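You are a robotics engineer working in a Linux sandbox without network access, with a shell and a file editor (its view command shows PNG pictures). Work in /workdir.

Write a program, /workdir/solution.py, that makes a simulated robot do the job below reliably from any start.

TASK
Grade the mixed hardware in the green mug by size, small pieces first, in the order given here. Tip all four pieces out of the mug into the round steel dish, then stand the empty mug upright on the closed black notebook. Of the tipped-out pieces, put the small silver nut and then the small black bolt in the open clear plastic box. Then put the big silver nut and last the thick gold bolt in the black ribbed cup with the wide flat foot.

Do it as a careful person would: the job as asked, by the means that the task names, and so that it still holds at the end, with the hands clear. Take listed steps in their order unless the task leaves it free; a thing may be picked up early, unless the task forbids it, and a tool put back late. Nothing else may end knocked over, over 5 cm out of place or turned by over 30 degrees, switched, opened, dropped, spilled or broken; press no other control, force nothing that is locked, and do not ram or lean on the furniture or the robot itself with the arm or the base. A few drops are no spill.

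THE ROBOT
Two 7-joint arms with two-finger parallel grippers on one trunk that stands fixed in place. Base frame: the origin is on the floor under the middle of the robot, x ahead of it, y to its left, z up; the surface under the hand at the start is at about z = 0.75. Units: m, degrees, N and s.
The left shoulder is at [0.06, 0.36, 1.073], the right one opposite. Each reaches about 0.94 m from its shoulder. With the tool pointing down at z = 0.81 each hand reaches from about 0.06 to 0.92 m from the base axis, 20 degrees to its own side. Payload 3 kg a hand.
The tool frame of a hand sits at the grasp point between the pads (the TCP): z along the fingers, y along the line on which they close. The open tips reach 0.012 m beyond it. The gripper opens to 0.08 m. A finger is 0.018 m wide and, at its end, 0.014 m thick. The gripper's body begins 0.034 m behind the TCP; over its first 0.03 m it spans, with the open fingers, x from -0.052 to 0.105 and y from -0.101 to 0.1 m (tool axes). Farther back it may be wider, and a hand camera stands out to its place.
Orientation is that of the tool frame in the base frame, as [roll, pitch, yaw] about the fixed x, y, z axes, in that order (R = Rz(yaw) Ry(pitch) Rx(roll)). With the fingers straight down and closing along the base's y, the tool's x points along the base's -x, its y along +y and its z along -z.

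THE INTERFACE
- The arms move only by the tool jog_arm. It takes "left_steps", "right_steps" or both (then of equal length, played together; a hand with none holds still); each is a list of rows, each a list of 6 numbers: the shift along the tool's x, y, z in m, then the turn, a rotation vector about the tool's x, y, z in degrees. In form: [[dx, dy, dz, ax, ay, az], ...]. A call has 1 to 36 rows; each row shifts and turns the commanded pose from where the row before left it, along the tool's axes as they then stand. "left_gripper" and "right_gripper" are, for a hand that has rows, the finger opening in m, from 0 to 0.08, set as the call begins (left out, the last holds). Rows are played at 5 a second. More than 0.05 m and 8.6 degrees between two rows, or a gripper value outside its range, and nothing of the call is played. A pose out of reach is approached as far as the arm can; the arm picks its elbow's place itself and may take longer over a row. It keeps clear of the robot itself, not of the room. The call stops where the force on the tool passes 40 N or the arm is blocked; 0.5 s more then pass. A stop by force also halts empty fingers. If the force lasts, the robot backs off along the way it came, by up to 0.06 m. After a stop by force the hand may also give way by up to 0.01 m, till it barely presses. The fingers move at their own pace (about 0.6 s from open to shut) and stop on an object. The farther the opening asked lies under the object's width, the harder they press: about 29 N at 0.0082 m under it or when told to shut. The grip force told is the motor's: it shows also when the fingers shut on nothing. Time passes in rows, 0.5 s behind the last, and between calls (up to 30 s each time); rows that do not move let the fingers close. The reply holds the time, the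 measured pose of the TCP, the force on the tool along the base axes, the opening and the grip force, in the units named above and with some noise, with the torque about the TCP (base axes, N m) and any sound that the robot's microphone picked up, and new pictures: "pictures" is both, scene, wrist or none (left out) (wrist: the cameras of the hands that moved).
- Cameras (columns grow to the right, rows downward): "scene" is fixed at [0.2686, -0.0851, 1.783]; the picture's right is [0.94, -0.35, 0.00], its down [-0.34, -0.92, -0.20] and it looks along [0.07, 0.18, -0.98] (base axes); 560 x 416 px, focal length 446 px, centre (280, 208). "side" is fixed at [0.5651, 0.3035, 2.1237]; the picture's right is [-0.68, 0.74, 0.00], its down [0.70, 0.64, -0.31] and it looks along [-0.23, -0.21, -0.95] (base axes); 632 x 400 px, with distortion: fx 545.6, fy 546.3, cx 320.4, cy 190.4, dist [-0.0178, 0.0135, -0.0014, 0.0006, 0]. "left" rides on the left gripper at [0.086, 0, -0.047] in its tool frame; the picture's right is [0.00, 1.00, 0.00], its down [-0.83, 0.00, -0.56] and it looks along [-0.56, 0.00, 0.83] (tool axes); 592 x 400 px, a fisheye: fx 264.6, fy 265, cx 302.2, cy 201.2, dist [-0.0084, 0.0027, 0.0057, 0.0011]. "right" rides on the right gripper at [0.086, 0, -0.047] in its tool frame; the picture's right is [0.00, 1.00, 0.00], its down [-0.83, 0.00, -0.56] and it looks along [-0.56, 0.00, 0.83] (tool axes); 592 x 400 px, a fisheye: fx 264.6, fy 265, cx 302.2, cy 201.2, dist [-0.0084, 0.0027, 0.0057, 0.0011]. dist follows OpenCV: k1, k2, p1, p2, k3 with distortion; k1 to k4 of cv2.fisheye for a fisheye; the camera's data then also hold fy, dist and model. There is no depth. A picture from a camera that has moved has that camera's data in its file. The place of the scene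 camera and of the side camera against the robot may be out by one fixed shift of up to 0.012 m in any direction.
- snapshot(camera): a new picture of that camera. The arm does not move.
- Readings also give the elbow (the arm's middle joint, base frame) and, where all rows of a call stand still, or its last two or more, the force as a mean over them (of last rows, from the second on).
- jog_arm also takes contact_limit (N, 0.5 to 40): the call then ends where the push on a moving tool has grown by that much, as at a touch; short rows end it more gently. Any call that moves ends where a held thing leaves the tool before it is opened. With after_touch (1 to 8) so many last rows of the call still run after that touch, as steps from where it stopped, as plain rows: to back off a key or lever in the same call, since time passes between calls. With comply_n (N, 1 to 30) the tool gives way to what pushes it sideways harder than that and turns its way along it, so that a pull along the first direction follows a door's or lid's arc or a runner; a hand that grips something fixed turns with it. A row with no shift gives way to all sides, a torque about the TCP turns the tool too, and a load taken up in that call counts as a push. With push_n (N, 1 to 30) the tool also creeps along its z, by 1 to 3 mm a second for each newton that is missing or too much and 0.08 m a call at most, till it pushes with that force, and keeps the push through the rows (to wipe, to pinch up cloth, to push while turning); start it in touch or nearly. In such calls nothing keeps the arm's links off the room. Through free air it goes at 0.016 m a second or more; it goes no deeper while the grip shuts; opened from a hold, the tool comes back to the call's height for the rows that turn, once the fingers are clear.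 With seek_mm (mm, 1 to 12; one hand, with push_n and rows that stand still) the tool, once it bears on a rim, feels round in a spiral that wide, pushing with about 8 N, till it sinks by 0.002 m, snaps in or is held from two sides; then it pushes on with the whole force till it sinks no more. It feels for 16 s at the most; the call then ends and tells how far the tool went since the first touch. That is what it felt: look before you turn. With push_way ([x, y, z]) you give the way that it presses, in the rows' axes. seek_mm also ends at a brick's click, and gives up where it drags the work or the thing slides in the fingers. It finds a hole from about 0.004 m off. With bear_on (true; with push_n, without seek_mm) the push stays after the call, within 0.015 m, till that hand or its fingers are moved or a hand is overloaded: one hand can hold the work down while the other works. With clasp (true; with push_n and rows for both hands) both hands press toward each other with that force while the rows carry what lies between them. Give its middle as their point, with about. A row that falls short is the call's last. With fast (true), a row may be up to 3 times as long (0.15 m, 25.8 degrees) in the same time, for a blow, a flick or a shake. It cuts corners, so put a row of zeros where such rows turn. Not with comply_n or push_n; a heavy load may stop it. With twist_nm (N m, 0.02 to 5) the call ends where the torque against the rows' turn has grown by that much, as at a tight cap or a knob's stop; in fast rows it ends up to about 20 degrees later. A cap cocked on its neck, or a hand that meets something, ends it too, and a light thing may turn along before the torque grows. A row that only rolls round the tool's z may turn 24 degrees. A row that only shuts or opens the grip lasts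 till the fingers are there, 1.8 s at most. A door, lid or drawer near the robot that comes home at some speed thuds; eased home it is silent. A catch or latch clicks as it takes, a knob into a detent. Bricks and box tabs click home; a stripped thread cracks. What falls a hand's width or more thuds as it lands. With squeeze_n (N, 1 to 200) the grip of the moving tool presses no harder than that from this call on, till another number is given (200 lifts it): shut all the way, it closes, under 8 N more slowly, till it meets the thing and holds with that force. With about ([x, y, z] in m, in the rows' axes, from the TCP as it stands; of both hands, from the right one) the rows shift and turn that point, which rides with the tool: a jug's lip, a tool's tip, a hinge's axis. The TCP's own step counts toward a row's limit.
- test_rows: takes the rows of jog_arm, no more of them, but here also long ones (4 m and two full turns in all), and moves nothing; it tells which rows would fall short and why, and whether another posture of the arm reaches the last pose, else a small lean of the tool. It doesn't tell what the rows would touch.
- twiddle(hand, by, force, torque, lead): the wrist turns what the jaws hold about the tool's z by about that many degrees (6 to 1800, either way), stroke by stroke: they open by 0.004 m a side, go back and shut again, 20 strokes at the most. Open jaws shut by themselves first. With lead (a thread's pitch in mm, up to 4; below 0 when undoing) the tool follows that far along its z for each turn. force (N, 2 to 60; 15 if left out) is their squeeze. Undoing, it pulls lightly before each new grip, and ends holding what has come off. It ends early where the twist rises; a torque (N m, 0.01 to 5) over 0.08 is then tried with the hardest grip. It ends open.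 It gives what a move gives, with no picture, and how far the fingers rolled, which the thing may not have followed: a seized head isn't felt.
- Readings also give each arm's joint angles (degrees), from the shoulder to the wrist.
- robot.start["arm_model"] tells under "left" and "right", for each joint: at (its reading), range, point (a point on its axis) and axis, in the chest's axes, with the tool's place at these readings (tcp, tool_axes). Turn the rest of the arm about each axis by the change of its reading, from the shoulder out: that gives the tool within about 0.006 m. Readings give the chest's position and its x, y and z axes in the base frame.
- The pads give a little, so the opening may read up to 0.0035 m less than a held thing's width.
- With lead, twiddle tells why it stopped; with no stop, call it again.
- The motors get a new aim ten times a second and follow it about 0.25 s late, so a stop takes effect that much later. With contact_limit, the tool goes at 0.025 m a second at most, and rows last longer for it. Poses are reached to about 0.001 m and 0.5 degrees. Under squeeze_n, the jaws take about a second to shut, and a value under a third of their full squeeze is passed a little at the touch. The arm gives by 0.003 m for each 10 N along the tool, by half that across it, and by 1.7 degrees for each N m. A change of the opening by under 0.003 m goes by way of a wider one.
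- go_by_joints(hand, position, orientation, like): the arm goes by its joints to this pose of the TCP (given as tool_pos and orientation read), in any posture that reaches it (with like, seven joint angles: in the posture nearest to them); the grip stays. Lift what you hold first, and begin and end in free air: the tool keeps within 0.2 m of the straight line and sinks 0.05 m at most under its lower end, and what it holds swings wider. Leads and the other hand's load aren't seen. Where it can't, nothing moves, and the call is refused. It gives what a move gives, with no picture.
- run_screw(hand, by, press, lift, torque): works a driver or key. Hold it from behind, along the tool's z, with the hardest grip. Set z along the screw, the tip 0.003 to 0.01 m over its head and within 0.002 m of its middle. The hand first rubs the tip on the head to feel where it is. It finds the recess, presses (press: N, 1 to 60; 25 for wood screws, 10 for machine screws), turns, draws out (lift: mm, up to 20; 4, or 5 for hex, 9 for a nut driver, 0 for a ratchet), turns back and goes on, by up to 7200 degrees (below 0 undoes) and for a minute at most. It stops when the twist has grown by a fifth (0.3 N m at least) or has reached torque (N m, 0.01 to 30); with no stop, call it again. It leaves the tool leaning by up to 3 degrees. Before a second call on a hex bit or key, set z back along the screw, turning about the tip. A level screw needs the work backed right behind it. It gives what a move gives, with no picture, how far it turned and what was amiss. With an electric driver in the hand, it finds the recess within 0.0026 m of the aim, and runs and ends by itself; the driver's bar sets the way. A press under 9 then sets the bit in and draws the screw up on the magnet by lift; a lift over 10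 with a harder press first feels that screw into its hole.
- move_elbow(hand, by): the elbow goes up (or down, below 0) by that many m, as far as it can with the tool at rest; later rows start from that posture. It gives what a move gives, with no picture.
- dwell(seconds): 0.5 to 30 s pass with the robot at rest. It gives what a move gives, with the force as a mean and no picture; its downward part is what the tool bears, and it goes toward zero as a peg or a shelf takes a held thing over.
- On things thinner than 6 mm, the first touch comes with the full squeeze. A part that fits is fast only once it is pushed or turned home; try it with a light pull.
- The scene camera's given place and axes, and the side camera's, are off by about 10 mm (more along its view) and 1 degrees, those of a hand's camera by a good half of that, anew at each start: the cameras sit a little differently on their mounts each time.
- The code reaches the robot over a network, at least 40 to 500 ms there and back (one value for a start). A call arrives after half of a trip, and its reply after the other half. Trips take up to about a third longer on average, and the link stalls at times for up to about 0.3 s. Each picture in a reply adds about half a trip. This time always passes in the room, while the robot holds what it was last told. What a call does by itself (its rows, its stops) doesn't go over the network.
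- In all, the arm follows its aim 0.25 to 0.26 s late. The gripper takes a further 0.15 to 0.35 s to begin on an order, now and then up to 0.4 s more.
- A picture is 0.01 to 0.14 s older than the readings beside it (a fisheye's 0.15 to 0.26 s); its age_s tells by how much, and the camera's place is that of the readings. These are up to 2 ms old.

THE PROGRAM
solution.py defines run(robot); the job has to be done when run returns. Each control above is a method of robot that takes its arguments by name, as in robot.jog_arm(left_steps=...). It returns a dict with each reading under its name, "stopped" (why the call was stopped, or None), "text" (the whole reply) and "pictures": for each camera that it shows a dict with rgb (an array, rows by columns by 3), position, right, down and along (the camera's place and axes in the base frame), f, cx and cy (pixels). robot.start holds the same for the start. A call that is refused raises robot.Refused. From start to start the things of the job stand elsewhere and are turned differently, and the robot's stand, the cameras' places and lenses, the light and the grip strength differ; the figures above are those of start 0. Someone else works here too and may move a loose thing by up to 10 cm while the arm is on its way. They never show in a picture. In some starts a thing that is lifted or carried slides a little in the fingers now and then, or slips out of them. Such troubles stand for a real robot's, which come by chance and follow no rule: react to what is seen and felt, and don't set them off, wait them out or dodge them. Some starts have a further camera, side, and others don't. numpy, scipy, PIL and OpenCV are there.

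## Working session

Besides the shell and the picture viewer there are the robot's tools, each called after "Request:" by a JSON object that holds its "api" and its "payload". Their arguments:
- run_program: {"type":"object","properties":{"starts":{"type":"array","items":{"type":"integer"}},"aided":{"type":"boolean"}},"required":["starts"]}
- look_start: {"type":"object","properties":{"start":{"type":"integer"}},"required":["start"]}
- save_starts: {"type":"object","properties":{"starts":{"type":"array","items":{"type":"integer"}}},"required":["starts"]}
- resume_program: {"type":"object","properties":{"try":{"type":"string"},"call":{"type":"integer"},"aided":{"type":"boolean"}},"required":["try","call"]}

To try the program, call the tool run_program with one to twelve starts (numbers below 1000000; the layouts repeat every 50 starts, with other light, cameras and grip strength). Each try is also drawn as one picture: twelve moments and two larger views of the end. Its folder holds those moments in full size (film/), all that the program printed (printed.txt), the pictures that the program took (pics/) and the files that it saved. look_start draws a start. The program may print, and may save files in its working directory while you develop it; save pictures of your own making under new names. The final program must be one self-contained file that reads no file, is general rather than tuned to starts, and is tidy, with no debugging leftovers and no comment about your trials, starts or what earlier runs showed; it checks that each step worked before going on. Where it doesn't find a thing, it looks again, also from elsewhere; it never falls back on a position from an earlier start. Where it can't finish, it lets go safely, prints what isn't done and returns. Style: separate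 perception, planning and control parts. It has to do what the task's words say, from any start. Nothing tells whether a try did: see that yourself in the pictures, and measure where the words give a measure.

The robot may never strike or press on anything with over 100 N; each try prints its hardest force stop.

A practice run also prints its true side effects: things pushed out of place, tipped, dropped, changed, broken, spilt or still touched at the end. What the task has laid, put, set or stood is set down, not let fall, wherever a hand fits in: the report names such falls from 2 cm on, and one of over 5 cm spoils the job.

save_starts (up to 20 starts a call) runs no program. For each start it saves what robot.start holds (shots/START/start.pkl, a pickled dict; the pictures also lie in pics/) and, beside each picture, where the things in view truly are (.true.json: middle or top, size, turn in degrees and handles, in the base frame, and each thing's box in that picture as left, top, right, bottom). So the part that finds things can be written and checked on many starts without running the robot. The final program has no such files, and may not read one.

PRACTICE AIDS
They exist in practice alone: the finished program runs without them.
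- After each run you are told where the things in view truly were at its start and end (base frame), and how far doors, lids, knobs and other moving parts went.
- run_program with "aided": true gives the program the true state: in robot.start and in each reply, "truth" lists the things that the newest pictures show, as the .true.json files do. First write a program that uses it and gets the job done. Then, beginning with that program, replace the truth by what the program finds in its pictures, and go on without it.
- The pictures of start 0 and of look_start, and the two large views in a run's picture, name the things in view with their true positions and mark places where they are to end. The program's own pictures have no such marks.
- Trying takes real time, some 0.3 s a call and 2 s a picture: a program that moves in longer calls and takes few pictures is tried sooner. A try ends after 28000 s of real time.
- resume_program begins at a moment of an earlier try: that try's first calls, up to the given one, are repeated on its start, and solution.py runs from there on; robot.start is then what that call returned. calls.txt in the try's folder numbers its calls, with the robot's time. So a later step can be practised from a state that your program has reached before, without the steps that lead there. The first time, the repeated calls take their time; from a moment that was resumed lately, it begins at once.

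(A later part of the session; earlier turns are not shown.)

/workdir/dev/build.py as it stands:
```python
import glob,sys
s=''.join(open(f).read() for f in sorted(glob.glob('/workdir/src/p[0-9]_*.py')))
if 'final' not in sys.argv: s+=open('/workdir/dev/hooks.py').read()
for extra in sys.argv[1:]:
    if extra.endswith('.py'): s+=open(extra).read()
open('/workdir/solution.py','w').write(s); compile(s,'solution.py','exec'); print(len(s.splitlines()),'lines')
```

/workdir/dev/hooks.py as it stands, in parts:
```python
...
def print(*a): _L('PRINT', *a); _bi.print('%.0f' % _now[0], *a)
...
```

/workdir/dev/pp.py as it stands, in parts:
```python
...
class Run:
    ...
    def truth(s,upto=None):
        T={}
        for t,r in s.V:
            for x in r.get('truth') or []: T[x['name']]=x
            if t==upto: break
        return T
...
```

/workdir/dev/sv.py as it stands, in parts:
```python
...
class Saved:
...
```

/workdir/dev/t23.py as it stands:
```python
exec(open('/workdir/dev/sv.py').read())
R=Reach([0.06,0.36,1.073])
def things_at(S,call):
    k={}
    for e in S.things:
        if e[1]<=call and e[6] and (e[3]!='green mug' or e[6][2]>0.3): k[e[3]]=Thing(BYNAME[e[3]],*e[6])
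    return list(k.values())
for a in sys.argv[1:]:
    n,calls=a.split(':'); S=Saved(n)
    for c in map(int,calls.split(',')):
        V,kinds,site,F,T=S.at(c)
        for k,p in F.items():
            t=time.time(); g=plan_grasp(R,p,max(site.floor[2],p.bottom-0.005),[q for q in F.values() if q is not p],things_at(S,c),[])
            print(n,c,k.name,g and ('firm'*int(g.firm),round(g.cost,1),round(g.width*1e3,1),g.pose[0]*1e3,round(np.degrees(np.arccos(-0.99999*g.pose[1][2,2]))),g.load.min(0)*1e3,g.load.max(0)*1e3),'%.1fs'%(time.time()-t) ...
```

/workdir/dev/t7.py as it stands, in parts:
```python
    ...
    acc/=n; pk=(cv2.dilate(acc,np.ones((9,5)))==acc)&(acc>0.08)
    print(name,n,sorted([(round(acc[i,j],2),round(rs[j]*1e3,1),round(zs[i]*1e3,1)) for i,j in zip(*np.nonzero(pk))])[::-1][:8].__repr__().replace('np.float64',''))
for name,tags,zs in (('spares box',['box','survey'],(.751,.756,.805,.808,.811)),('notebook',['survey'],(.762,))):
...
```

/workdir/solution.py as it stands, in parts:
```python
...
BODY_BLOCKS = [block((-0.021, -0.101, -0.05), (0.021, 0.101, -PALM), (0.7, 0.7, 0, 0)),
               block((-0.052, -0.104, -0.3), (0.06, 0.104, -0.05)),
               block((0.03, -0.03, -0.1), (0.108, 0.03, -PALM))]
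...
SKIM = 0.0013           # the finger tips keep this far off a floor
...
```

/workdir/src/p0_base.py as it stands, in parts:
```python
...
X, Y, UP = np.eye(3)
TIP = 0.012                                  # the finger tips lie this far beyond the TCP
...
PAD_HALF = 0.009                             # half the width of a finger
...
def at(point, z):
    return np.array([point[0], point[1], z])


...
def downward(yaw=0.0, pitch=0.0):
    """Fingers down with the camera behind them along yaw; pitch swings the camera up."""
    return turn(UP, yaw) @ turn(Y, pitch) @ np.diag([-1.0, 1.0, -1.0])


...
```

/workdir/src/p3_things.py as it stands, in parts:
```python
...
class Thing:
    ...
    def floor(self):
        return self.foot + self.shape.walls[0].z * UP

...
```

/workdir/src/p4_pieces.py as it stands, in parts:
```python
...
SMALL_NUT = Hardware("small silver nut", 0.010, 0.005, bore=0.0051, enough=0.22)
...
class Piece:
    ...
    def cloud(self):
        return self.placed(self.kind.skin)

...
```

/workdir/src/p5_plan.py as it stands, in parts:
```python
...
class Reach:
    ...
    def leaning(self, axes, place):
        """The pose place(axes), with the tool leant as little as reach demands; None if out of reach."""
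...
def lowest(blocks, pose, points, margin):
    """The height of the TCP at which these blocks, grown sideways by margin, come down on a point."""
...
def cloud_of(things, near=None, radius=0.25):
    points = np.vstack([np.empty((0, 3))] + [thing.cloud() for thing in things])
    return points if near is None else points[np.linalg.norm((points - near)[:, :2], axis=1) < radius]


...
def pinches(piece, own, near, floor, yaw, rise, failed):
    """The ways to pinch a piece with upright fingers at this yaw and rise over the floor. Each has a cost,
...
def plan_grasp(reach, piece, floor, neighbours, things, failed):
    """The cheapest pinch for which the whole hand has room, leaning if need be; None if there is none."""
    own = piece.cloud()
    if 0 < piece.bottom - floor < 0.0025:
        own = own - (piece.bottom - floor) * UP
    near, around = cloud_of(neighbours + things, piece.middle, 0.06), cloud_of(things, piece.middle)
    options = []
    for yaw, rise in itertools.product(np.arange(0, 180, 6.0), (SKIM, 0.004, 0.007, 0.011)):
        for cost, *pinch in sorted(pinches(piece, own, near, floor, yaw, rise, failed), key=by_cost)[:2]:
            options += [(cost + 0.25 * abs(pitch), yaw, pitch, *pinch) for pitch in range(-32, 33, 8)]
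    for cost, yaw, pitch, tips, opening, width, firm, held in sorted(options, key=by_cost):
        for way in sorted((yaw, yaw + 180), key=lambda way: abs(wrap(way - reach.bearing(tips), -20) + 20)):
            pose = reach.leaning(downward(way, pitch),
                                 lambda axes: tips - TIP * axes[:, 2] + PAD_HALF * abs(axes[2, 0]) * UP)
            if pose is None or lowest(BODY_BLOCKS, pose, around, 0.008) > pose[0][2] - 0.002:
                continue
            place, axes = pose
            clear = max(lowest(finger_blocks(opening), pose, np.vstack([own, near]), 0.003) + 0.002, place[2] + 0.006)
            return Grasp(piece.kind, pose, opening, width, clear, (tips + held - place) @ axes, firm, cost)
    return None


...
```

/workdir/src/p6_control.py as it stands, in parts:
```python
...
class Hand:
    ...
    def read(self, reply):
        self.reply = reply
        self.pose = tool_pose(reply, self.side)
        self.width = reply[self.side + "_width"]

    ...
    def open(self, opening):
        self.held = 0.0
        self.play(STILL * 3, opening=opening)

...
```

```bash
cd /workdir && cat > /tmp/x.py <<'EOF'
sys_argv=None
import sys; sys.argv=['x']
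exec(open('/workdir/dev/t23.py').read())
S=Saved('020_start38'); V,kinds,site,F,T=S.at(63); p=F[SMALL_NUT]; things=things_at(S,63)
print([(t.shape.name,t.foot*1e3,t.yaw) for t in things], site.floor, p.middle, p.bottom)
own=p.cloud(); near=cloud_of(things,p.middle,0.06); around=cloud_of(things,p.middle); floor=site.floor[2]
for yaw in np.arange(0,180,12.):
  o=[]
  for rise in (SKIM,.004,.007):
    ps=sorted(pinches(p,own,near,floor,yaw,rise,[]),key=by_cost)
    if not ps: o.append('-'); continue
    tips=ps[0][1]; best=[]
    for way in (yaw,yaw+180):
      for pitch in range(-32,33,8):
        pose=R.leaning(downward(way,pitch),lambda axes: tips-TIP*axes[:,2]+PAD_HALF*abs(axes[2,0])*UP)
        if pose is not None: best.append((round(1e3*(lowest(BODY_BLOCKS,pose,around,.008)-pose[0][2])),way,pitch))
    o.append('%.1f %s'%(ps[0][0],min(best) if best else None))
  print(yaw,o)
EOF
OMP_NUM_THREADS=1 python3 /tmp/x.py | sed 's/np.float64//g; s/array//g; s/  */ /g'
```

```text
[('green mug', ([644.4, -60.4, 763.5]), 0.0), ('steel dish', ([410.8, 35.6, 750.5]), 0.0), ('black notebook', ([643.2, -62.4, 750.5]), (165.0)), ('clear box', ([358.8, 248. , 750.5]), (169.0)), ('black cup', ([676.8, 150. , 750.5]), 0.0)] [0.4 0.1 0.8] [0.4 0.1 0.8] 0.7505198715766928
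0.0 ['1.1 (14, (0.0), 0)', '5.1 (11, (0.0), 0)', '-']
12.0 ['1.3 (14, (12.0), 0)', '6.4 (11, (12.0), 0)', '-']
24.0 ['1.5 (14, (24.0), 0)', '7.6 (11, (24.0), 0)', '-']
36.0 ['1.5 (14, (36.0), 0)', '-', '-']
48.0 ['1.4 (12, (228.0), 24)', '-', '-']
60.0 ['1.3 (7, (240.0), 16)', '-', '-']
72.0 ['1.5 (3, (252.0), 16)', '-', '-']
84.0 ['1.5 (3, (264.0), 16)', '7.7 (0, (264.0), 16)', '-']
96.0 ['1.4 (0, (276.0), 16)', '6.6 (0, (276.0), 16)', '-']
108.0 ['1.2 (2, (288.0), 16)', '3.2 (-1, (288.0), 16)', '-']
120.0 ['0.9 (7, (300.0), 16)', '3.1 (5, (300.0), 16)', '-']
132.0 ['0.5 (9, (312.0), 24)', '3.0 (6, (312.0), 24)', '-']
144.0 ['0.2 (14, (324.0), 0)', '2.6 (11, (324.0), 0)', '-']
156.0 ['0.4 (14, (156.0), 0)', '2.6 (11, (156.0), 0)', '-']
168.0 ['0.8 (14, (168.0), 0)', '2.7 (11, (168.0), 0)', '-']
```

```bash
cd /workdir && sed -i 's/lowest(BODY_BLOCKS, pose, around, 0.008) > pose\[0\]\[2\] - 0.002/lowest(BODY_BLOCKS, pose, around, 0.005) > pose[0][2] - 0.001/' src/p5_plan.py && OMP_NUM_THREADS=1 python3 dev/t23.py 020_start38:63 | sed 's/np.float64//g; s/array//g; s/  */ /g' | cut -c1-170
cat > dev/faults.json <<'EOF'
{"32": {"after survey black cup": ["lost"], "after survey clear box": ["lost"], "after survey green mug": ["lost"], "after survey steel dish": ["lost"], "after survey black notebook": ["lost"]},
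 "36": {"after locate black cup": [[0.02,0.0],null,[0.05,-0.05]]},
 "38": {"drop small silver nut": [0.55], "drop big silver nut": [0.6]},
 "21": {"after survey black cup": [[0.07,-0.07]], "drop small silver nut": [0.0], "drop small black bolt": [0.0], "drop big silver nut": [0.0], "drop thick gold bolt": [0.0]}}
EOF
python3 -c "
import sys; sys.path.insert(0,'dev'); import tr
for k in (21,32):
  T=tr.truth(k); print(k,T['ribbed end cap']['centre'],T.get('small black pot',{}).get('centre'))"
python3 dev/build.py dev/faults.py
```

```text
020_start38 63 small silver nut ('firm', (5.4), (11.8), ([373.9, 145.9, 765.8]), 16, ([-5. , -5.6, 5.1]), ([ 5.8, 6.3, 16.3])) 0.9s
21 [0.738, 0.123, 0.762] None
32 [0.791, -0.034, 0.762] None
1753 lines
```

```bash
cd /workdir && sed -i 's/"after survey black cup": \[\[0.07,-0.07\]\]/"after survey black cup": [[0.08,-0.04]]/' dev/faults.json
```

```text
(no output)
```

Request:
{"api": "run_program", "payload": {"starts": [32,36,38,21], "aided": true}}

```text
start 32: the program ran to its end; ended at 238 s after 52 calls; force stops 0; side effects: none; picture: runs/021_start32/film.png
truly, at the start (base frame, m): mug middle [0.35, -0.248, 0.797], turned -90.0 degrees; steel parts dish middle [0.327, -0.008, 0.771], turned 73.0 degrees; notebook middle [0.556, -0.179, 0.756], turned -86.0 degrees; spares box middle [0.339, 0.309, 0.78], turned 52.0 degrees; short five-millimetre bolt middle [0.331, -0.239, 0.76], turned -85.0 degrees; ten-millimetre nut middle [0.346, -0.212, 0.761], turned -90.0 degrees; ribbed end cap middle [0.791, -0.034, 0.762], turned 113.0 degrees; short eight-millimetre bolt middle [0.371, -0.234, 0.762], turned -90.0 degrees; yellow bolt middle [0.515, -0.29, 0.768], turned -78.0 degrees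; big silver bolt middle [0.55, -0.35, 0.771], turned -78.0 degrees; yellow nut middle [0.515, -0.29, 0.764], turned -78.0 degrees; big silver nut middle [0.55, -0.35, 0.765], turned -78.0 degrees; vented controller lid middle [0.559, 0.278, 0.784], turned -61.0 degrees; green circuit board middle [0.63, -0.45, 0.76], turned -82.0 degrees; soldering iron middle [0.644, -0.565, 0.793], turned -90.0 degrees; black controller box middle [0.566, 0.281, 0.766], turned -69.0 degrees
truly, at the end (base frame, m): mug middle [0.35, -0.248, 0.797], turned -90.0 degrees; steel parts dish middle [0.327, -0.008, 0.771], turned 73.0 degrees; notebook middle [0.577, -0.103, 0.756], turned -89.0 degrees; spares box middle [0.339, 0.309, 0.78], turned 52.0 degrees; short five-millimetre bolt middle [0.331, -0.239, 0.76], turned -85.0 degrees; ten-millimetre nut middle [0.346, -0.212, 0.761], turned -90.0 degrees; ribbed end cap middle [0.791, -0.034, 0.762], turned 113.0 degrees; short eight-millimetre bolt middle [0.371, -0.234, 0.762], turned -90.0 degrees; soldering iron middle [0.644, -0.565, 0.793], turned -90.0 degrees; big silver bolt middle [0.55, -0.35, 0.771], turned -78.0 degrees; big silver nut middle [0.55, -0.35, 0.765], turned -78.0 degrees; yellow bolt middle [0.515, -0.29, 0.768], turned -78.0 degrees; yellow nut middle [0.515, -0.29, 0.764], turned -78.0 degrees; green circuit board middle [0.63, -0.45, 0.76], turned -82.0 degrees; soldering iron cord middle [0.581, -0.651, 0.757]; vented controller lid middle [0.559, 0.278, 0.784], turned -61.0 degrees
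truly, parts that move: ctrl key slides from 0 (shut) to 1 (open) mm: -0 at the start, -0 to -0 on the way, -0 at the end; alt key slides from 0 (shut) to 1 (open) mm: -0 at the start, -0 to -0 on the way, -0 at the end; touch pad slides from 0 (shut) to 1 (open) mm: -0 at the start, -0 to -0 on the way, -0 at the end
175 the mug does not stand empty on the notebook: the mug has moved; trying again
185 the mug does not stand empty on the notebook: the mug has moved; trying again
194 the mug does not stand empty on the notebook: the mug has moved; trying again
204 the mug does not stand empty on the notebook: the mug has moved; trying again
214 the mug does not stand empty on the notebook: the mug has moved; trying again
220 the mug does not stand empty on the notebook: the mug has moved; trying again
228 the mug does not stand empty on the notebook: the mug has moved; trying again
235 the mug does not stand empty on the notebook: the mug has moved; trying again
235 Stopped: the mug does not stand empty on the notebook. Not done: tip the pieces into the dish and stand the mug on the notebook; put the small silver nut in the clear box; put the small black bolt in the clear box; put the big silver nut in the black cup; put the thick gold bolt in the black cup.

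start 36: the program ran to its end; ended at 519 s after 144 calls; force stops 0; side effects: none; picture: runs/021_start36/film.png
truly, at the start (base frame, m): mug middle [0.4, -0.198, 0.797], turned -90.0 degrees; steel parts dish middle [0.382, -0.033, 0.771], turned 165.0 degrees; notebook middle [0.635, -0.105, 0.756], turned 102.0 degrees; spares box middle [0.335, 0.362, 0.78], turned 156.0 degrees; short five-millimetre bolt middle [0.381, -0.189, 0.76], turned -85.0 degrees; ten-millimetre nut middle [0.396, -0.162, 0.761], turned -90.0 degrees; ribbed end cap middle [0.782, 0.139, 0.762], turned 85.0 degrees; short eight-millimetre bolt middle [0.421, -0.184, 0.762], turned -90.0 degrees; big silver bolt middle [0.6, -0.3, 0.771], turned -78.0 degrees; big silver nut middle [0.6, -0.3, 0.765], turned -78.0 degrees; yellow bolt middle [0.565, -0.24, 0.768], turned -78.0 degrees; yellow nut middle [0.565, -0.24, 0.764], turned -78.0 degrees; soldering iron middle [0.694, -0.515, 0.793], turned -90.0 degrees; green circuit board middle [0.68, -0.4, 0.76], turned -82.0 degrees; soldering iron rest middle [0.7, -0.515, 0.778], turned -90.0 degrees; soldering iron cord middle [0.631, -0.601, 0.757]
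truly, at the end (base frame, m): mug middle [0.624, -0.116, 0.81], turned -135.0 degrees; steel parts dish middle [0.382, -0.033, 0.771], turned 165.0 degrees; notebook middle [0.635, -0.105, 0.756], turned 102.0 degrees; spares box middle [0.335, 0.362, 0.78], turned 156.0 degrees; ten-millimetre nut middle [0.769, 0.128, 0.762], turned 129.0 degrees; ribbed end cap middle [0.781, 0.139, 0.762], turned 85.0 degrees; short eight-millimetre bolt middle [0.777, 0.146, 0.759], turned 153.0 degrees; soldering iron middle [0.694, -0.515, 0.793], turned -90.0 degrees; vented controller lid middle [0.609, 0.328, 0.784], turned -61.0 degrees; soldering iron cord middle [0.631, -0.601, 0.757]; black controller box middle [0.616, 0.331, 0.766], turned -69.0 degrees; big silver bolt middle [0.6, -0.3, 0.771], turned -78.0 degrees; big silver nut middle [0.6, -0.3, 0.765], turned -78.0 degrees
truly, parts that move: controller power button slides from 0 (shut) to 2 (open) mm: -0 at the start, -0 to -0 on the way, -0 at the end; ctrl key slides from 0 (shut) to 1 (open) mm: -0 at the start, -0 to -0 on the way, -0 at the end; touch pad slides from 0 (shut) to 1 (open) mm: -0 at the start, -0 to -0 on the way, -0 at the end
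448 the thick gold bolt is not in the black cup: the black cup has moved; trying again
494 the thick gold bolt is not in the black cup: it has slipped from the fingers; trying again

start 38: the program ran to its end; ended at 606 s after 168 calls; force stops 0; side effects: none; picture: runs/021_start38/film.png
truly, at the start (base frame, m): mug middle [0.4, -0.248, 0.797], turned -90.0 degrees; steel parts dish middle [0.411, 0.035, 0.771], turned -30.0 degrees; notebook middle [0.643, -0.062, 0.756], turned -14.0 degrees; spares box middle [0.36, 0.248, 0.78], turned -12.0 degrees; short five-millimetre bolt middle [0.381, -0.239, 0.76], turned -85.0 degrees; ten-millimetre nut middle [0.396, -0.212, 0.761], turned -90.0 degrees; ribbed end cap middle [0.677, 0.15, 0.762], turned 161.0 degrees; short eight-millimetre bolt middle [0.421, -0.234, 0.762], turned -90.0 degrees; big silver bolt middle [0.6, -0.35, 0.771], turned -78.0 degrees; big silver nut middle [0.6, -0.35, 0.765], turned -78.0 degrees; yellow bolt middle [0.565, -0.29, 0.768], turned -78.0 degrees; yellow nut middle [0.565, -0.29, 0.764], turned -78.0 degrees; green circuit board middle [0.68, -0.45, 0.76], turned -82.0 degrees; soldering iron middle [0.694, -0.565, 0.793], turned -90.0 degrees; vented controller lid middle [0.609, 0.278, 0.784], turned -61.0 degrees; soldering iron rest middle [0.7, -0.565, 0.778], turned -90.0 degrees
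truly, at the end (base frame, m): mug middle [0.634, -0.075, 0.81], turned -131.0 degrees; steel parts dish middle [0.411, 0.035, 0.771], turned -30.0 degrees; notebook middle [0.643, -0.062, 0.756], turned -14.0 degrees; spares box middle [0.36, 0.248, 0.78], turned -12.0 degrees; short five-millimetre bolt middle [0.33, 0.262, 0.757], turned 146.0 degrees; ten-millimetre nut middle [0.679, 0.151, 0.758], turned 101.0 degrees; ribbed end cap middle [0.677, 0.15, 0.762], turned 161.0 degrees; short eight-millimetre bolt middle [0.678, 0.151, 0.766], turned 161.0 degrees; soldering iron middle [0.694, -0.565, 0.793], turned -90.0 degrees; big silver bolt middle [0.6, -0.35, 0.771], turned -78.0 degrees; big silver nut middle [0.6, -0.35, 0.765], turned -78.0 degrees; yellow bolt middle [0.565, -0.29, 0.768], turned -78.0 degrees; yellow nut middle [0.565, -0.29, 0.764], turned -78.0 degrees; vented controller lid middle [0.609, 0.278, 0.784], turned -61.0 degrees; soldering iron cord middle [0.631, -0.651, 0.757]; green circuit board middle [0.68, -0.45, 0.76], turned -82.0 degrees
truly, parts that move: controller power button slides from 0 (shut) to 2 (open) mm: -0 at the start, -0 to -0 on the way, -0 at the end
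164 the small silver nut is not in the clear box: it has slipped from the fingers; trying again
286 the small black bolt is not in the clear box: the fingers have missed the thick gold bolt; trying again
396 the big silver nut is not in the black cup: it has slipped from the fingers; trying again

start 21: the program ran to its end; ended at 1435 s after 408 calls; force stops 0; side effects: none; picture: runs/021_start21/film.png
truly, at the start (base frame, m): mug middle [0.35, -0.248, 0.797], turned -90.0 degrees; steel parts dish middle [0.417, 0.106, 0.771], turned 100.0 degrees; notebook middle [0.584, -0.142, 0.756], turned 92.0 degrees; spares box middle [0.337, 0.364, 0.78], turned 83.0 degrees; short five-millimetre bolt middle [0.331, -0.239, 0.76], turned -85.0 degrees; ten-millimetre nut middle [0.346, -0.212, 0.761], turned -90.0 degrees; ribbed end cap middle [0.738, 0.123, 0.762], turned 151.0 degrees; short eight-millimetre bolt middle [0.371, -0.234, 0.762], turned -90.0 degrees; vented controller lid middle [0.559, 0.278, 0.784], turned -61.0 degrees; big silver bolt middle [0.55, -0.35, 0.771], turned -78.0 degrees; big silver nut middle [0.55, -0.35, 0.765], turned -78.0 degrees; yellow bolt middle [0.515, -0.29, 0.768], turned -78.0 degrees; yellow nut middle [0.515, -0.29, 0.764], turned -78.0 degrees; black controller box middle [0.566, 0.281, 0.766], turned -69.0 degrees; green circuit board middle [0.63, -0.45, 0.76], turned -82.0 degrees; soldering iron middle [0.644, -0.565, 0.793], turned -90.0 degrees
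truly, at the end (base frame, m): mug middle [0.574, -0.154, 0.81], turned -133.0 degrees; steel parts dish middle [0.417, 0.106, 0.771], turned 100.0 degrees; notebook middle [0.584, -0.142, 0.756], turned 92.0 degrees; spares box middle [0.337, 0.364, 0.78], turned 83.0 degrees; ten-millimetre nut middle [0.737, 0.126, 0.758], turned -139.0 degrees; ribbed end cap middle [0.738, 0.123, 0.762], turned 151.0 degrees; short eight-millimetre bolt middle [0.738, 0.123, 0.766], turned 161.0 degrees; soldering iron middle [0.644, -0.565, 0.793], turned -90.0 degrees; big silver bolt middle [0.55, -0.35, 0.771], turned -78.0 degrees; big silver nut middle [0.55, -0.35, 0.765], turned -78.0 degrees; yellow bolt middle [0.515, -0.29, 0.768], turned -78.0 degrees; yellow nut middle [0.515, -0.29, 0.764], turned -78.0 degrees; green circuit board middle [0.63, -0.45, 0.76], turned -82.0 degrees; soldering iron cord middle [0.581, -0.651, 0.757]; vented controller lid middle [0.559, 0.278, 0.784], turned -61.0 degrees; long six-millimetre bolt middle [0.646, 0.462, 0.754], turned 110.0 degrees
truly, parts that move: touch pad slides from 0 (shut) to 1 (open) mm: -0 at the start, -0 to -0 on the way, -0 at the end; controller power button slides from 0 (shut) to 2 (open) mm: -0 at the start, -0 to -0 on the way, -0 at the end; ctrl key slides from 0 (shut) to 1 (open) mm: -0 at the start, -0 to -0 on the way, -0 at the end; alt key slides from 0 (shut) to 1 (open) mm: -0 at the start, -0 to -0 on the way, -0 at the end; space key slides from 0 (shut) to 1 (open) mm: -0 at the start, -0 to -0 on the way, -0 at the end
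159 the small silver nut is not in the clear box: it has slipped from the fingers; trying again
457 the small black bolt is not in the clear box: the fingers have missed the small black bolt; trying again
536 the small black bolt is not in the clear box: it has slipped from the fingers; trying again
800 the big silver nut is not in the black cup: it has slipped from the fingers; trying again
1184 the thick gold bolt is not in the black cup: it has slipped from the fingers; trying again
```

```bash
cd /workdir && grep -v " \. [lr] " runs/021_start32/log.txt | cut -c1-125 | head -60; grep " \. r " runs/021_start32/log.txt | sed -n 6,16p | cut -c1-110
```

```text
  0   0.0 LAYOUT 32 {'after survey black cup': ['lost'], 'after survey clear box': ['lost'], 'after survey green mug': ['lost
  6  17.0 calib [ 1.7  2.1 -0.8 -4.7 -7.9  4. ] 750.4857484252656
  6  17.0 calib [-5.4  4.  -2.1  0.7  8.9 -4.1] 749.987821501016
  6  17.0 find green mug 10 r0.50 z750 0.64 at [ 349.6 -229.6] err [-0.4 -0.6]
  6  17.0 find steel dish 10 r0.50 z750 0.41 at [328.8  -5.6] err [1.8 2.4]
  6  17.0 find black notebook 10 r0.50 z750 0.72 at [ 554. -180.] err [-2. -1.]
  6  17.0 find clear box 10 r0.50 z750 0.51 at [338.  308.8] err [-1.  -0.2]
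  6  17.0 find black cup 10 r0.50 z750 0.82 at [789.2 -34. ] err [-1.8  0. ]
  6  17.0 FAULT after survey green mug lost
  6  17.0 FAULT after survey steel dish lost
  6  17.0 FAULT after survey black notebook lost
  6  17.0 FAULT after survey clear box lost
  6  17.0 FAULT after survey black cup lost
  8  55.3 find steel dish 1 r0.12 z750 NONE
  9  57.9 find steel dish 1 r0.23 z750 NONE
 10  61.1 find steel dish 1 r0.23 z750 NONE
 11  64.6 find steel dish 1 r0.23 z750 0.42 at [326.8  -7.2] err [-0.2  0.8]
 12  68.0 find steel dish 1 r0.12 z750 0.38 at [325.2  -9.2] err [-1.8 -1.2]
 13  72.0 find black notebook 1 r0.12 z750 NONE
 14  76.2 find black notebook 1 r0.23 z750 NONE
 15  81.5 find black notebook 1 r0.23 z750 0.39 at [600.8 288.8] err [ 44.8 467.8]
 16  87.9 find black notebook 1 r0.12 z750 0.36 at [578.  244.4] err [ 22.  423.4]
 17  94.0 find black notebook 1 r0.12 z750 0.47 at [545.2 275.6] err [-10.8 454.6]
 18 100.8 find black notebook 1 r0.23 z750 NONE
 19 106.0 find black notebook 1 r0.23 z750 0.47 at [ 554.8 -178.8] err [-1.2  0.2]
 20 112.0 find black notebook 1 r0.12 z750 0.72 at [ 574.8 -104. ] err [-2.2 -1. ]
 21 117.5 find black notebook 1 r0.12 z750 0.78 at [ 574.8 -104. ] err [-2.2 -1. ]
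 22 123.3 find green mug 1 r0.12 z750 NONE
 22 123.3 find green mug 1 r0.12 z763 NONE
 23 126.0 find green mug 1 r0.23 z750 NONE
 23 126.0 find green mug 1 r0.23 z763 NONE
 24 129.1 find green mug 1 r0.23 z750 NONE
 24 129.1 find green mug 1 r0.23 z763 0.23 at [582.8 241.2] err [232.8 470.2]
 25 132.3 find green mug 1 r0.23 z750 NONE
 25 132.3 find green mug 1 r0.23 z763 0.22 at [366.8   2.8] err [ 16.8 231.8]
 25 132.3 find green mug 1 r0.23 z764 0.23 at [367.2   2.8] err [ 17.2 231.8]
 26 135.6 find green mug 1 r0.12 z750 0.32 at [337.2 -22. ] err [-12.8 207. ]
 26 135.6 find green mug 1 r0.12 z763 0.24 at [342.4 -24.8] err [ -7.6 204.2]
 26 135.6 find green mug 1 r0.12 z764 0.25 at [342.4 -24.8] err [ -7.6 204.2]
 27 137.9 find green mug 1 r0.12 z750 0.25 at [331.6 -34. ] err [-18.4 195. ]
 27 137.9 find green mug 1 r0.12 z764 NONE
 28 141.8 find green mug 1 r0.23 z750 NONE
 28 141.8 find green mug 1 r0.23 z763 NONE
 28 141.8 find green mug 1 r0.23 z764 NONE
 29 146.5 find green mug 1 r0.23 z750 0.24 at [812.8 -20.4] err [462.8 208.6]
 29 146.5 find green mug 1 r0.23 z763 NONE
 30 150.3 find green mug 1 r0.12 z750 NONE
 31 155.0 find green mug 1 r0.23 z750 NONE
 32 159.5 find green mug 1 r0.23 z750 NONE
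 32 159.5 find green mug 1 r0.23 z763 NONE
 32 159.5 find green mug 1 r0.23 z764 NONE
 33 164.3 find green mug 1 r0.23 z750 0.28 at [ 632.4 -426.4] err [ 282.4 -197.4]
 33 164.3 find green mug 1 r0.23 z763 0.28 at [ 616.8 -424.8] err [ 266.8 -195.8]
 34 168.0 find green mug 1 r0.12 z750 0.41 at [ 636.  -456.8] err [ 286.  -227.8]
 35 170.1 find green mug 1 r0.12 z750 0.38 at [ 637.6 -468.4] err [ 287.6 -239.4]
 35 170.1 handle 0.0
 36 174.9 silhouette -0.71 [  0. -12.   0.]
 36 174.9 PRINT the mug does not stand empty on the notebook: the mug has moved; trying again
 37 180.2 find green mug 1 r0.12 z750 0.37 at [ 633.2 -476. ] err [ 283.2 -247. ]
 37 180.2 handle 0.0
  6  17.0   . r jog 9  [ 692.2 -207.9  965.2] w80.2 f [-0.6 -0.3 -0.1] q [ 8 31  6 89  0 72 14] PIC 
  8  55.3   . r jog 16  [615.5  70.2 864.1] w80.2 f [ 0.  -0.7  0.1] q [ 27  48  16  78 -17  66 -12] PIC 
  9  57.9   . r jog 9  [724.9  92.7 964.9] w80.2 f [ 0.1 -0.2 -0.1] q [ 26  51  16  61 -22  61 -28] PIC 
 10  61.1   . r jog 11  [620.1 203.  965.9] w80.2 f [-0.3  0.   0.4] q [ 36  51  18  61 -19  64 -13] PIC 
 11  64.6   . r jog 13  [491.5  75.7 964.7] w80.2 f [ 0.3 -0.2 -0.5] q [ 27  24  22 102 -13  66 -13] PIC 
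 12  68.0   . r jog 11  [331.9  18.8 864.8] w80.2 f [ 0.2  0.6 -0.7] q [ 28  12  26 137 -14  42 -10] PIC 
 13  72.0   . r jog 15  [614.6  71.9 834.7] w80.2 f [ 0.  -0.7 -0.2] q [ 28  50  14  77 -15  64 -13] PIC 
 14  76.2   . r jog 9  [720.8  93.4 932.9] w80.2 f [-0.1 -0.5  0.3] q [ 28  53  14  61 -21  60 -29] PIC 
 15  81.5   . r jog 11  [622.1 204.4 934.9] w80.2 f [-0.5 -0.4  0.3] q [ 37  53  16  60 -18  62 -13] PIC 
 16  87.9   . r jog 12  [574.8 335.5 833.7] w80.2 f [-0.3 -0.6 -0.6] q [ 48  67  10  58 -37  25 -32] PIC 
 17  94.0   . r jog 11  [599.6 285.6 834.7] w80.2 f [ 0.6  1.2 -0.1] q [ 43  64  11  62 -23  34  -8] PIC 
```

```bash
cd /workdir && grep -E "FAULT|PRINT|piece (table|black cup|clear box)|find black cup" runs/021_start21/log.txt | sed -E 's/silver //; s/small black/black/; s/thick //; s/ +/ /g' | cut -c1-105 | grep -v "box | small nut 0" | head -90; grep -E "find black cup|FAULT" runs/021_start36/log.txt | cut -c1-110
```

```text
 6 16.4 find black cup 10 r0.50 z751 1.02 at [737.2 123.2] err [-0.8 0.2]
 6 16.4 FAULT after survey black cup [0.08, -0.04]
 35 148.3 FAULT drop small nut 0.0
 40 159.3 PRINT the small nut is not in the clear box: it has slipped from the fingers; trying again
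 45 178.2 piece table | small nut UNSEEN true [ 46.3 -282.4 15.5]
 50 194.1 piece clear box | small nut UNSEEN true [ 68.8 -294. 15.5]
 55 212.5 piece table | small nut UNSEEN true [ 26.9 -200.4 18.5]
 60 229.7 piece table | small nut UNSEEN true [ -53.7 -282.4 18.5]
 70 258.6 piece table | small nut UNSEEN true [ 96.3 -195.8 18.5]
 75 276.0 piece table | small nut UNSEEN true [ 96.3 -369. 15.5]
 80 294.7 piece table | small nut UNSEEN true [ -3.7 -369. 18.5]
 85 313.1 piece table | small nut UNSEEN true [ 7.4 -118.4 18.5]
127 456.8 PRINT the black bolt is not in the clear box: the fingers have missed the small black bolt; try
146 524.4 FAULT drop black bolt 0.0
151 535.5 PRINT the black bolt is not in the clear box: it has slipped from the fingers; trying again
156 554.1 piece table | black bolt UNSEEN true [ 27. -265.2 13.5]
161 569.9 piece clear box | black bolt UNSEEN true [ 51.6 -276. 13.5]
166 589.8 piece table | black bolt UNSEEN true [ 8.3 -182.9 16.5]
171 607.6 piece table | black bolt UNSEEN true [ -73. -265.2 16.5]
180 633.2 piece table | black bolt UNSEEN true [ 77. -178.6 16.5]
185 651.1 piece table | black bolt UNSEEN true [ 77. -351.8 13.5]
190 670.3 piece table | black bolt UNSEEN true [ -23. -351.8 16.5]
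195 688.8 piece table | black bolt UNSEEN true [ -10.5 -100.7 16.5]
213 750.9 piece clear box | black bolt 1.08 tilt 95 at [ 7.9 25.7 3.6] err [-1.3 0.7 0.1]
223 787.9 FAULT drop big nut 0.0
228 800.1 PRINT the big nut is not in the black cup: it has slipped from the fingers; trying again
234 825.9 piece table | big nut UNSEEN true [-395.4 77.2 17.5]
239 843.3 piece table | big nut 0.22 tilt 92 at [-6.8 39.5 9.3] err [304.4 -24.8 -8.2]
244 861.6 find black cup 5 r0.03 z751 0.59 at [836.4 68.8] err [ 98.4 -54.2]
245 867.0 find black cup 1 r0.12 z751 0.82 at [857.2 59.6] err [119.2 -63.4]
246 869.6 find black cup 1 r0.12 z751 0.82 at [842.4 67.6] err [104.4 -55.4]
248 879.4 find black cup 3 r0.03 z751 NONE
249 882.2 find black cup 1 r0.23 z751 NONE
250 886.5 find black cup 1 r0.23 z751 0.95 at [736.4 124. ] err [-1.6 1. ]
251 889.2 find black cup 1 r0.12 z751 0.99 at [736.8 124. ] err [-1.2 1. ]
253 897.7 find black cup 3 r0.03 z751 1.10 at [736.8 123.2] err [-1.2 0.2]
258 914.4 find black cup 5 r0.03 z751 1.14 at [736.8 123.2] err [-1.2 0.2]
258 914.4 piece black cup | big nut UNSEEN true [-295.8 -4.2 14.5]
263 932.0 piece table | big nut 0.21 tilt 59 at [ 48.8 -35.3 9.7] err [394.2 -25.9 -7.8]
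269 952.6 piece table | big nut UNSEEN true [-345.4 163.8 17.5]
274 971.7 piece table | big nut UNSEEN true [-445.4 -9.4 17.5]
277 981.7 piece table | big nut 0.21 tilt 56 at [ 52.3 -27.9 9.2] err [ 497.7 -191.7 -8.3]
282 999.5 piece table | big nut 0.20 tilt 84 at [42.1 39.8 9.1] err [269.1 -11.5 -8.4]
287 1017.7 piece table | big nut UNSEEN true [-142.7 38.4 17.5]
292 1035.5 piece table | big nut UNSEEN true [-58.4 25.5 17.5]
303 1075.6 find black cup 1 r0.12 z751 1.01 at [736.8 124. ] err [-1.2 1. ]
310 1097.5 find black cup 3 r0.03 z751 1.07 at [736.8 123.2] err [-1.2 0.2]
310 1097.5 piece black cup | big nut 0.62 tilt 9 at [-0.2 2.6 5.3] err [-0.4 0.8 0.8]
334 1172.1 FAULT drop gold bolt 0.0
339 1183.7 PRINT the gold bolt is not in the black cup: it has slipped from the fingers; trying again
344 1201.4 piece table | gold bolt UNSEEN true [-345.8 -6.4 15.5]
349 1218.8 find black cup 5 r0.03 z751 1.12 at [736.8 123.2] err [-1.2 0.2]
349 1218.8 piece black cup | gold bolt UNSEEN true [-325.8 -22.2 15.5]
349 1218.8 piece black cup | big nut 0.60 tilt 7 at [-0.6 2.4 5.1] err [-0.8 0.6 0.6]
354 1238.2 piece table | gold bolt UNSEEN true [-260.4 -6.1 18.5]
359 1257.0 piece table | gold bolt UNSEEN true [-445.8 -6.4 18.5]
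364 1275.5 piece table | gold bolt UNSEEN true [-295.8 -93. 18.5]
369 1293.3 piece table | gold bolt UNSEEN true [-295.8 80.2 18.5]
374 1311.9 piece table | gold bolt UNSEEN true [-395.8 -93. 18.5]
379 1330.3 piece table | gold bolt UNSEEN true [-395.8 80.2 18.5]
384 1349.2 piece table | gold bolt UNSEEN true [-175. -5.9 18.5]
389 1367.2 piece table | gold bolt UNSEEN true [-89.6 -5.7 18.5]
400 1404.6 find black cup 1 r0.12 z751 0.98 at [736.8 124. ] err [-1.2 1. ]
407 1425.9 find black cup 3 r0.03 z751 1.07 at [736.8 124. ] err [-1.2 1. ]
407 1425.9 piece black cup | gold bolt 1.06 tilt 88 at [ 0. -0.4 12.3] err [-1.2 0.6 -0.2]
407 1425.9 piece black cup | big nut 0.35 tilt 5 at [-0.6 3. 4.8] err [-0.8 1. 0.3]
  6  16.7 find black cup 10 r0.50 z751 1.06 at [782. 138.] err [ 0. -1.]
100 358.8 find black cup 1 r0.12 z751 0.95 at [782. 138.] err [ 0. -1.]
100 358.8 FAULT after locate black cup [0.02, 0.0]
107 379.7 find black cup 3 r0.03 z751 1.01 at [780. 138.] err [-1. -1.]
108 383.9 find black cup 1 r0.12 z751 0.92 at [781.2 137.6] err [ 0.2 -1.4]
109 385.9 find black cup 1 r0.12 z751 0.93 at [781.2 137.6] err [ 0.2 -1.4]
111 394.4 find black cup 3 r0.03 z751 1.05 at [781.2 137.6] err [ 0.2 -1.4]
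114 406.0 find black cup 3 r0.03 z751 0.98 at [780.4 137.6] err [-0.6 -1.4]
125 443.1 find black cup 1 r0.12 z751 0.93 at [781.6 137.6] err [ 0.6 -1.4]
125 443.1 FAULT after locate black cup [0.05, -0.05]
127 451.0 find black cup 1 r0.12 z751 NONE
128 455.0 find black cup 1 r0.23 z751 0.97 at [889.2 121.6] err [108.2 -17.4]
129 458.3 find black cup 1 r0.12 z751 0.89 at [900.8 112.8] err [119.8 -26.2]
131 471.6 find black cup 3 r0.03 z751 NONE
132 475.7 find black cup 1 r0.23 z751 0.91 at [780.8 137.6] err [-0.2 -1.4]
133 478.4 find black cup 1 r0.12 z751 0.93 at [781.2 137.6] err [ 0.2 -1.4]
135 486.9 find black cup 3 r0.03 z751 0.99 at [781.2 137.6] err [ 0.2 -1.4]
143 511.3 find black cup 5 r0.03 z751 0.98 at [780.4 138.4] err [-0.6 -0.6]
```

```bash
cd /workdir && awk '$1>=118 && $1<=144' runs/021_start36/log.txt | sed -E 's/ q \[[^]]*\]//; s/ +/ /g' | cut -c1-190 | grep -v "find black"
```

```text
118 422.1 . l jog 13 {'left_gripper': 0.08} [358.3 -45.7 822.2] w79.9 f [ 0. -0.3 0.1] PIC 
119 425.3 . l jog 13 {'left_gripper': 0.08} [359.6 -20.2 820.3] w79.9 f [ 0.8 -0.7 -0.2] PIC 
119 425.3 find steel dish 5 r0.03 z751 0.77 at [382. -33.6] err [ 0. -0.6]
119 425.3 piece steel dish | thick gold bolt 1.02 tilt 96 at [ 13.2 -28.1 5.9] err [-0.8 -0.7 1. ]
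119 425.3 grasp thick gold bolt firm cost 0.1 width 8.3 open 18.4 at [395.2 -61.7 777.4] lean 0 0.3s
120 431.0 . l jog 13 {'left_gripper': 0.01837717242039425} [395.1 -62.1 811.2] w18.7 f [ 0.1 -0.4 -0.3] PIC 
121 432.7 . l jog 5 {'contact_limit': 3.0} [395.4 -61.1 791.5] w18.7 f [ 0.3 -0.2 0.7] 
122 434.9 . l jog 8 {'contact_limit': 3.0} [395.2 -61.4 777.4] w18.7 f [ 0.1 1.4 -0.9] 
123 436.9 . l jog 3 {'left_gripper': 0.0} [395.2 -61.4 777.5] w6.9 f [ 0.5 -0.1 0.6] 
124 438.1 . l jog 3 [394.9 -61.5 810.7] w6.9 f [ 0. -0.6 -1. ] 
125 443.1 . l jog 22 [813.6 116.2 847. ] w6.9 f [-0.3 -0.9 -0.4] PIC 
125 443.1 FAULT after locate black cup [0.05, -0.05]
125 443.1 release black cup at [-1.7 0.9 21.1] tips 9.1 lean 16 2.6s
126 448.1 . l jog 8 [829.5 88.9 804.7] w6.9 f [-0.6 0.1 -1. ] PIC 
126 448.1 NOT THERE black cup err [ 50.6 -51.4]
126 448.1 PRINT the thick gold bolt is not in the black cup: the black cup has moved; trying again
127 451.0 . l jog 11 [852.7 44.9 846.6] w6.9 f [ 0.1 0.7 -0.1] PIC 
128 455.0 . l jog 16 [893.7 55.6 946.9] w6.8 f [0. 0. 0.1] PIC 
129 458.3 . l jog 12 [865.4 67.1 846.5] w6.7 f [ 0.4 -0.4 0.2] PIC 
130 464.5 . l jog 27 [877.9 141.2 846.5] w6.7 f [ 0.1 0.4 -0.3] PIC 
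131 471.6 . l jog 32 [874.9 147.4 846.9] w6.7 f [-0.3 0.2 -0.5] PIC 
132 475.7 . l jog 17 [852.3 168.7 947. ] w6.7 f [-0.1 -0.3 -0.9] PIC 
133 478.4 . l jog 9 [813.7 116.4 846.6] w6.7 f [0.2 0.5 0.4] PIC 
134 481.8 . l jog 13 [768.5 133.2 846.7] w6.7 f [ 0. 0.7 -0.9] PIC 
135 486.9 . l jog 22 [783.6 150.4 846.6] w6.5 f [ 0.4 -0.2 -1.2] PIC 
135 486.9 release black cup at [-0.1 0.3 16.3] tips 4.3 lean 0 0.7s
136 491.7 . l jog 17 [780.7 138.5 804.4] w6.3 f [-0.6 -1.3 0.2] PIC 
137 493.4 . l jog 9 {'contact_limit': 3.0} [780.5 138.1 793. ] w0.0 f [ 1.2 -0.2 -1. ] stopped in row 4 (left hand): the held thing left the tool; the comman
138 494.2 . l jog 1 [780.6 138. 793.4] w0.0 f [ 0.2 -0.6 0.3] 
138 494.2 PRINT the thick gold bolt is not in the black cup: it has slipped from the fingers; trying again
139 498.2 . l jog 17 {'left_gripper': 0.08} [793.4 171.9 810.6] w80.0 f [-0.4 -0.4 -0.1] PIC 
140 501.5 . l jog 13 {'left_gripper': 0.08} [831.3 142.3 810.6] w80.0 f [-0.7 1.1 0. ] PIC 
141 504.7 . l jog 13 {'left_gripper': 0.08} [822.3 106.9 810.4] w80.0 f [-0.4 -0.4 0.1] PIC 
142 508.0 . l jog 13 {'left_gripper': 0.08} [774.1 101.7 810.7] w80.0 f [-0.1 0.6 0.1] PIC 
143 511.3 . l jog 13 {'left_gripper': 0.08} [746.7 124.1 810.5] w80.0 f [ 0.4 -0.4 0.5] PIC 
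143 511.3 piece black cup | thick gold bolt 1.28 tilt 95 at [-3.5 7.3 5.5] err [-0.1 -0.3 0.2]
143 511.3 piece black cup | big silver nut 0.51 tilt 91 at [-12.1 -10.4 8.5] err [-0.7 -0. 0.2]
144 519.4 . l jog 29 [ 400.1 500.1 1102.2] w80.0 f [-0.7 -0.2 0.4] 
144 519.4 END
```

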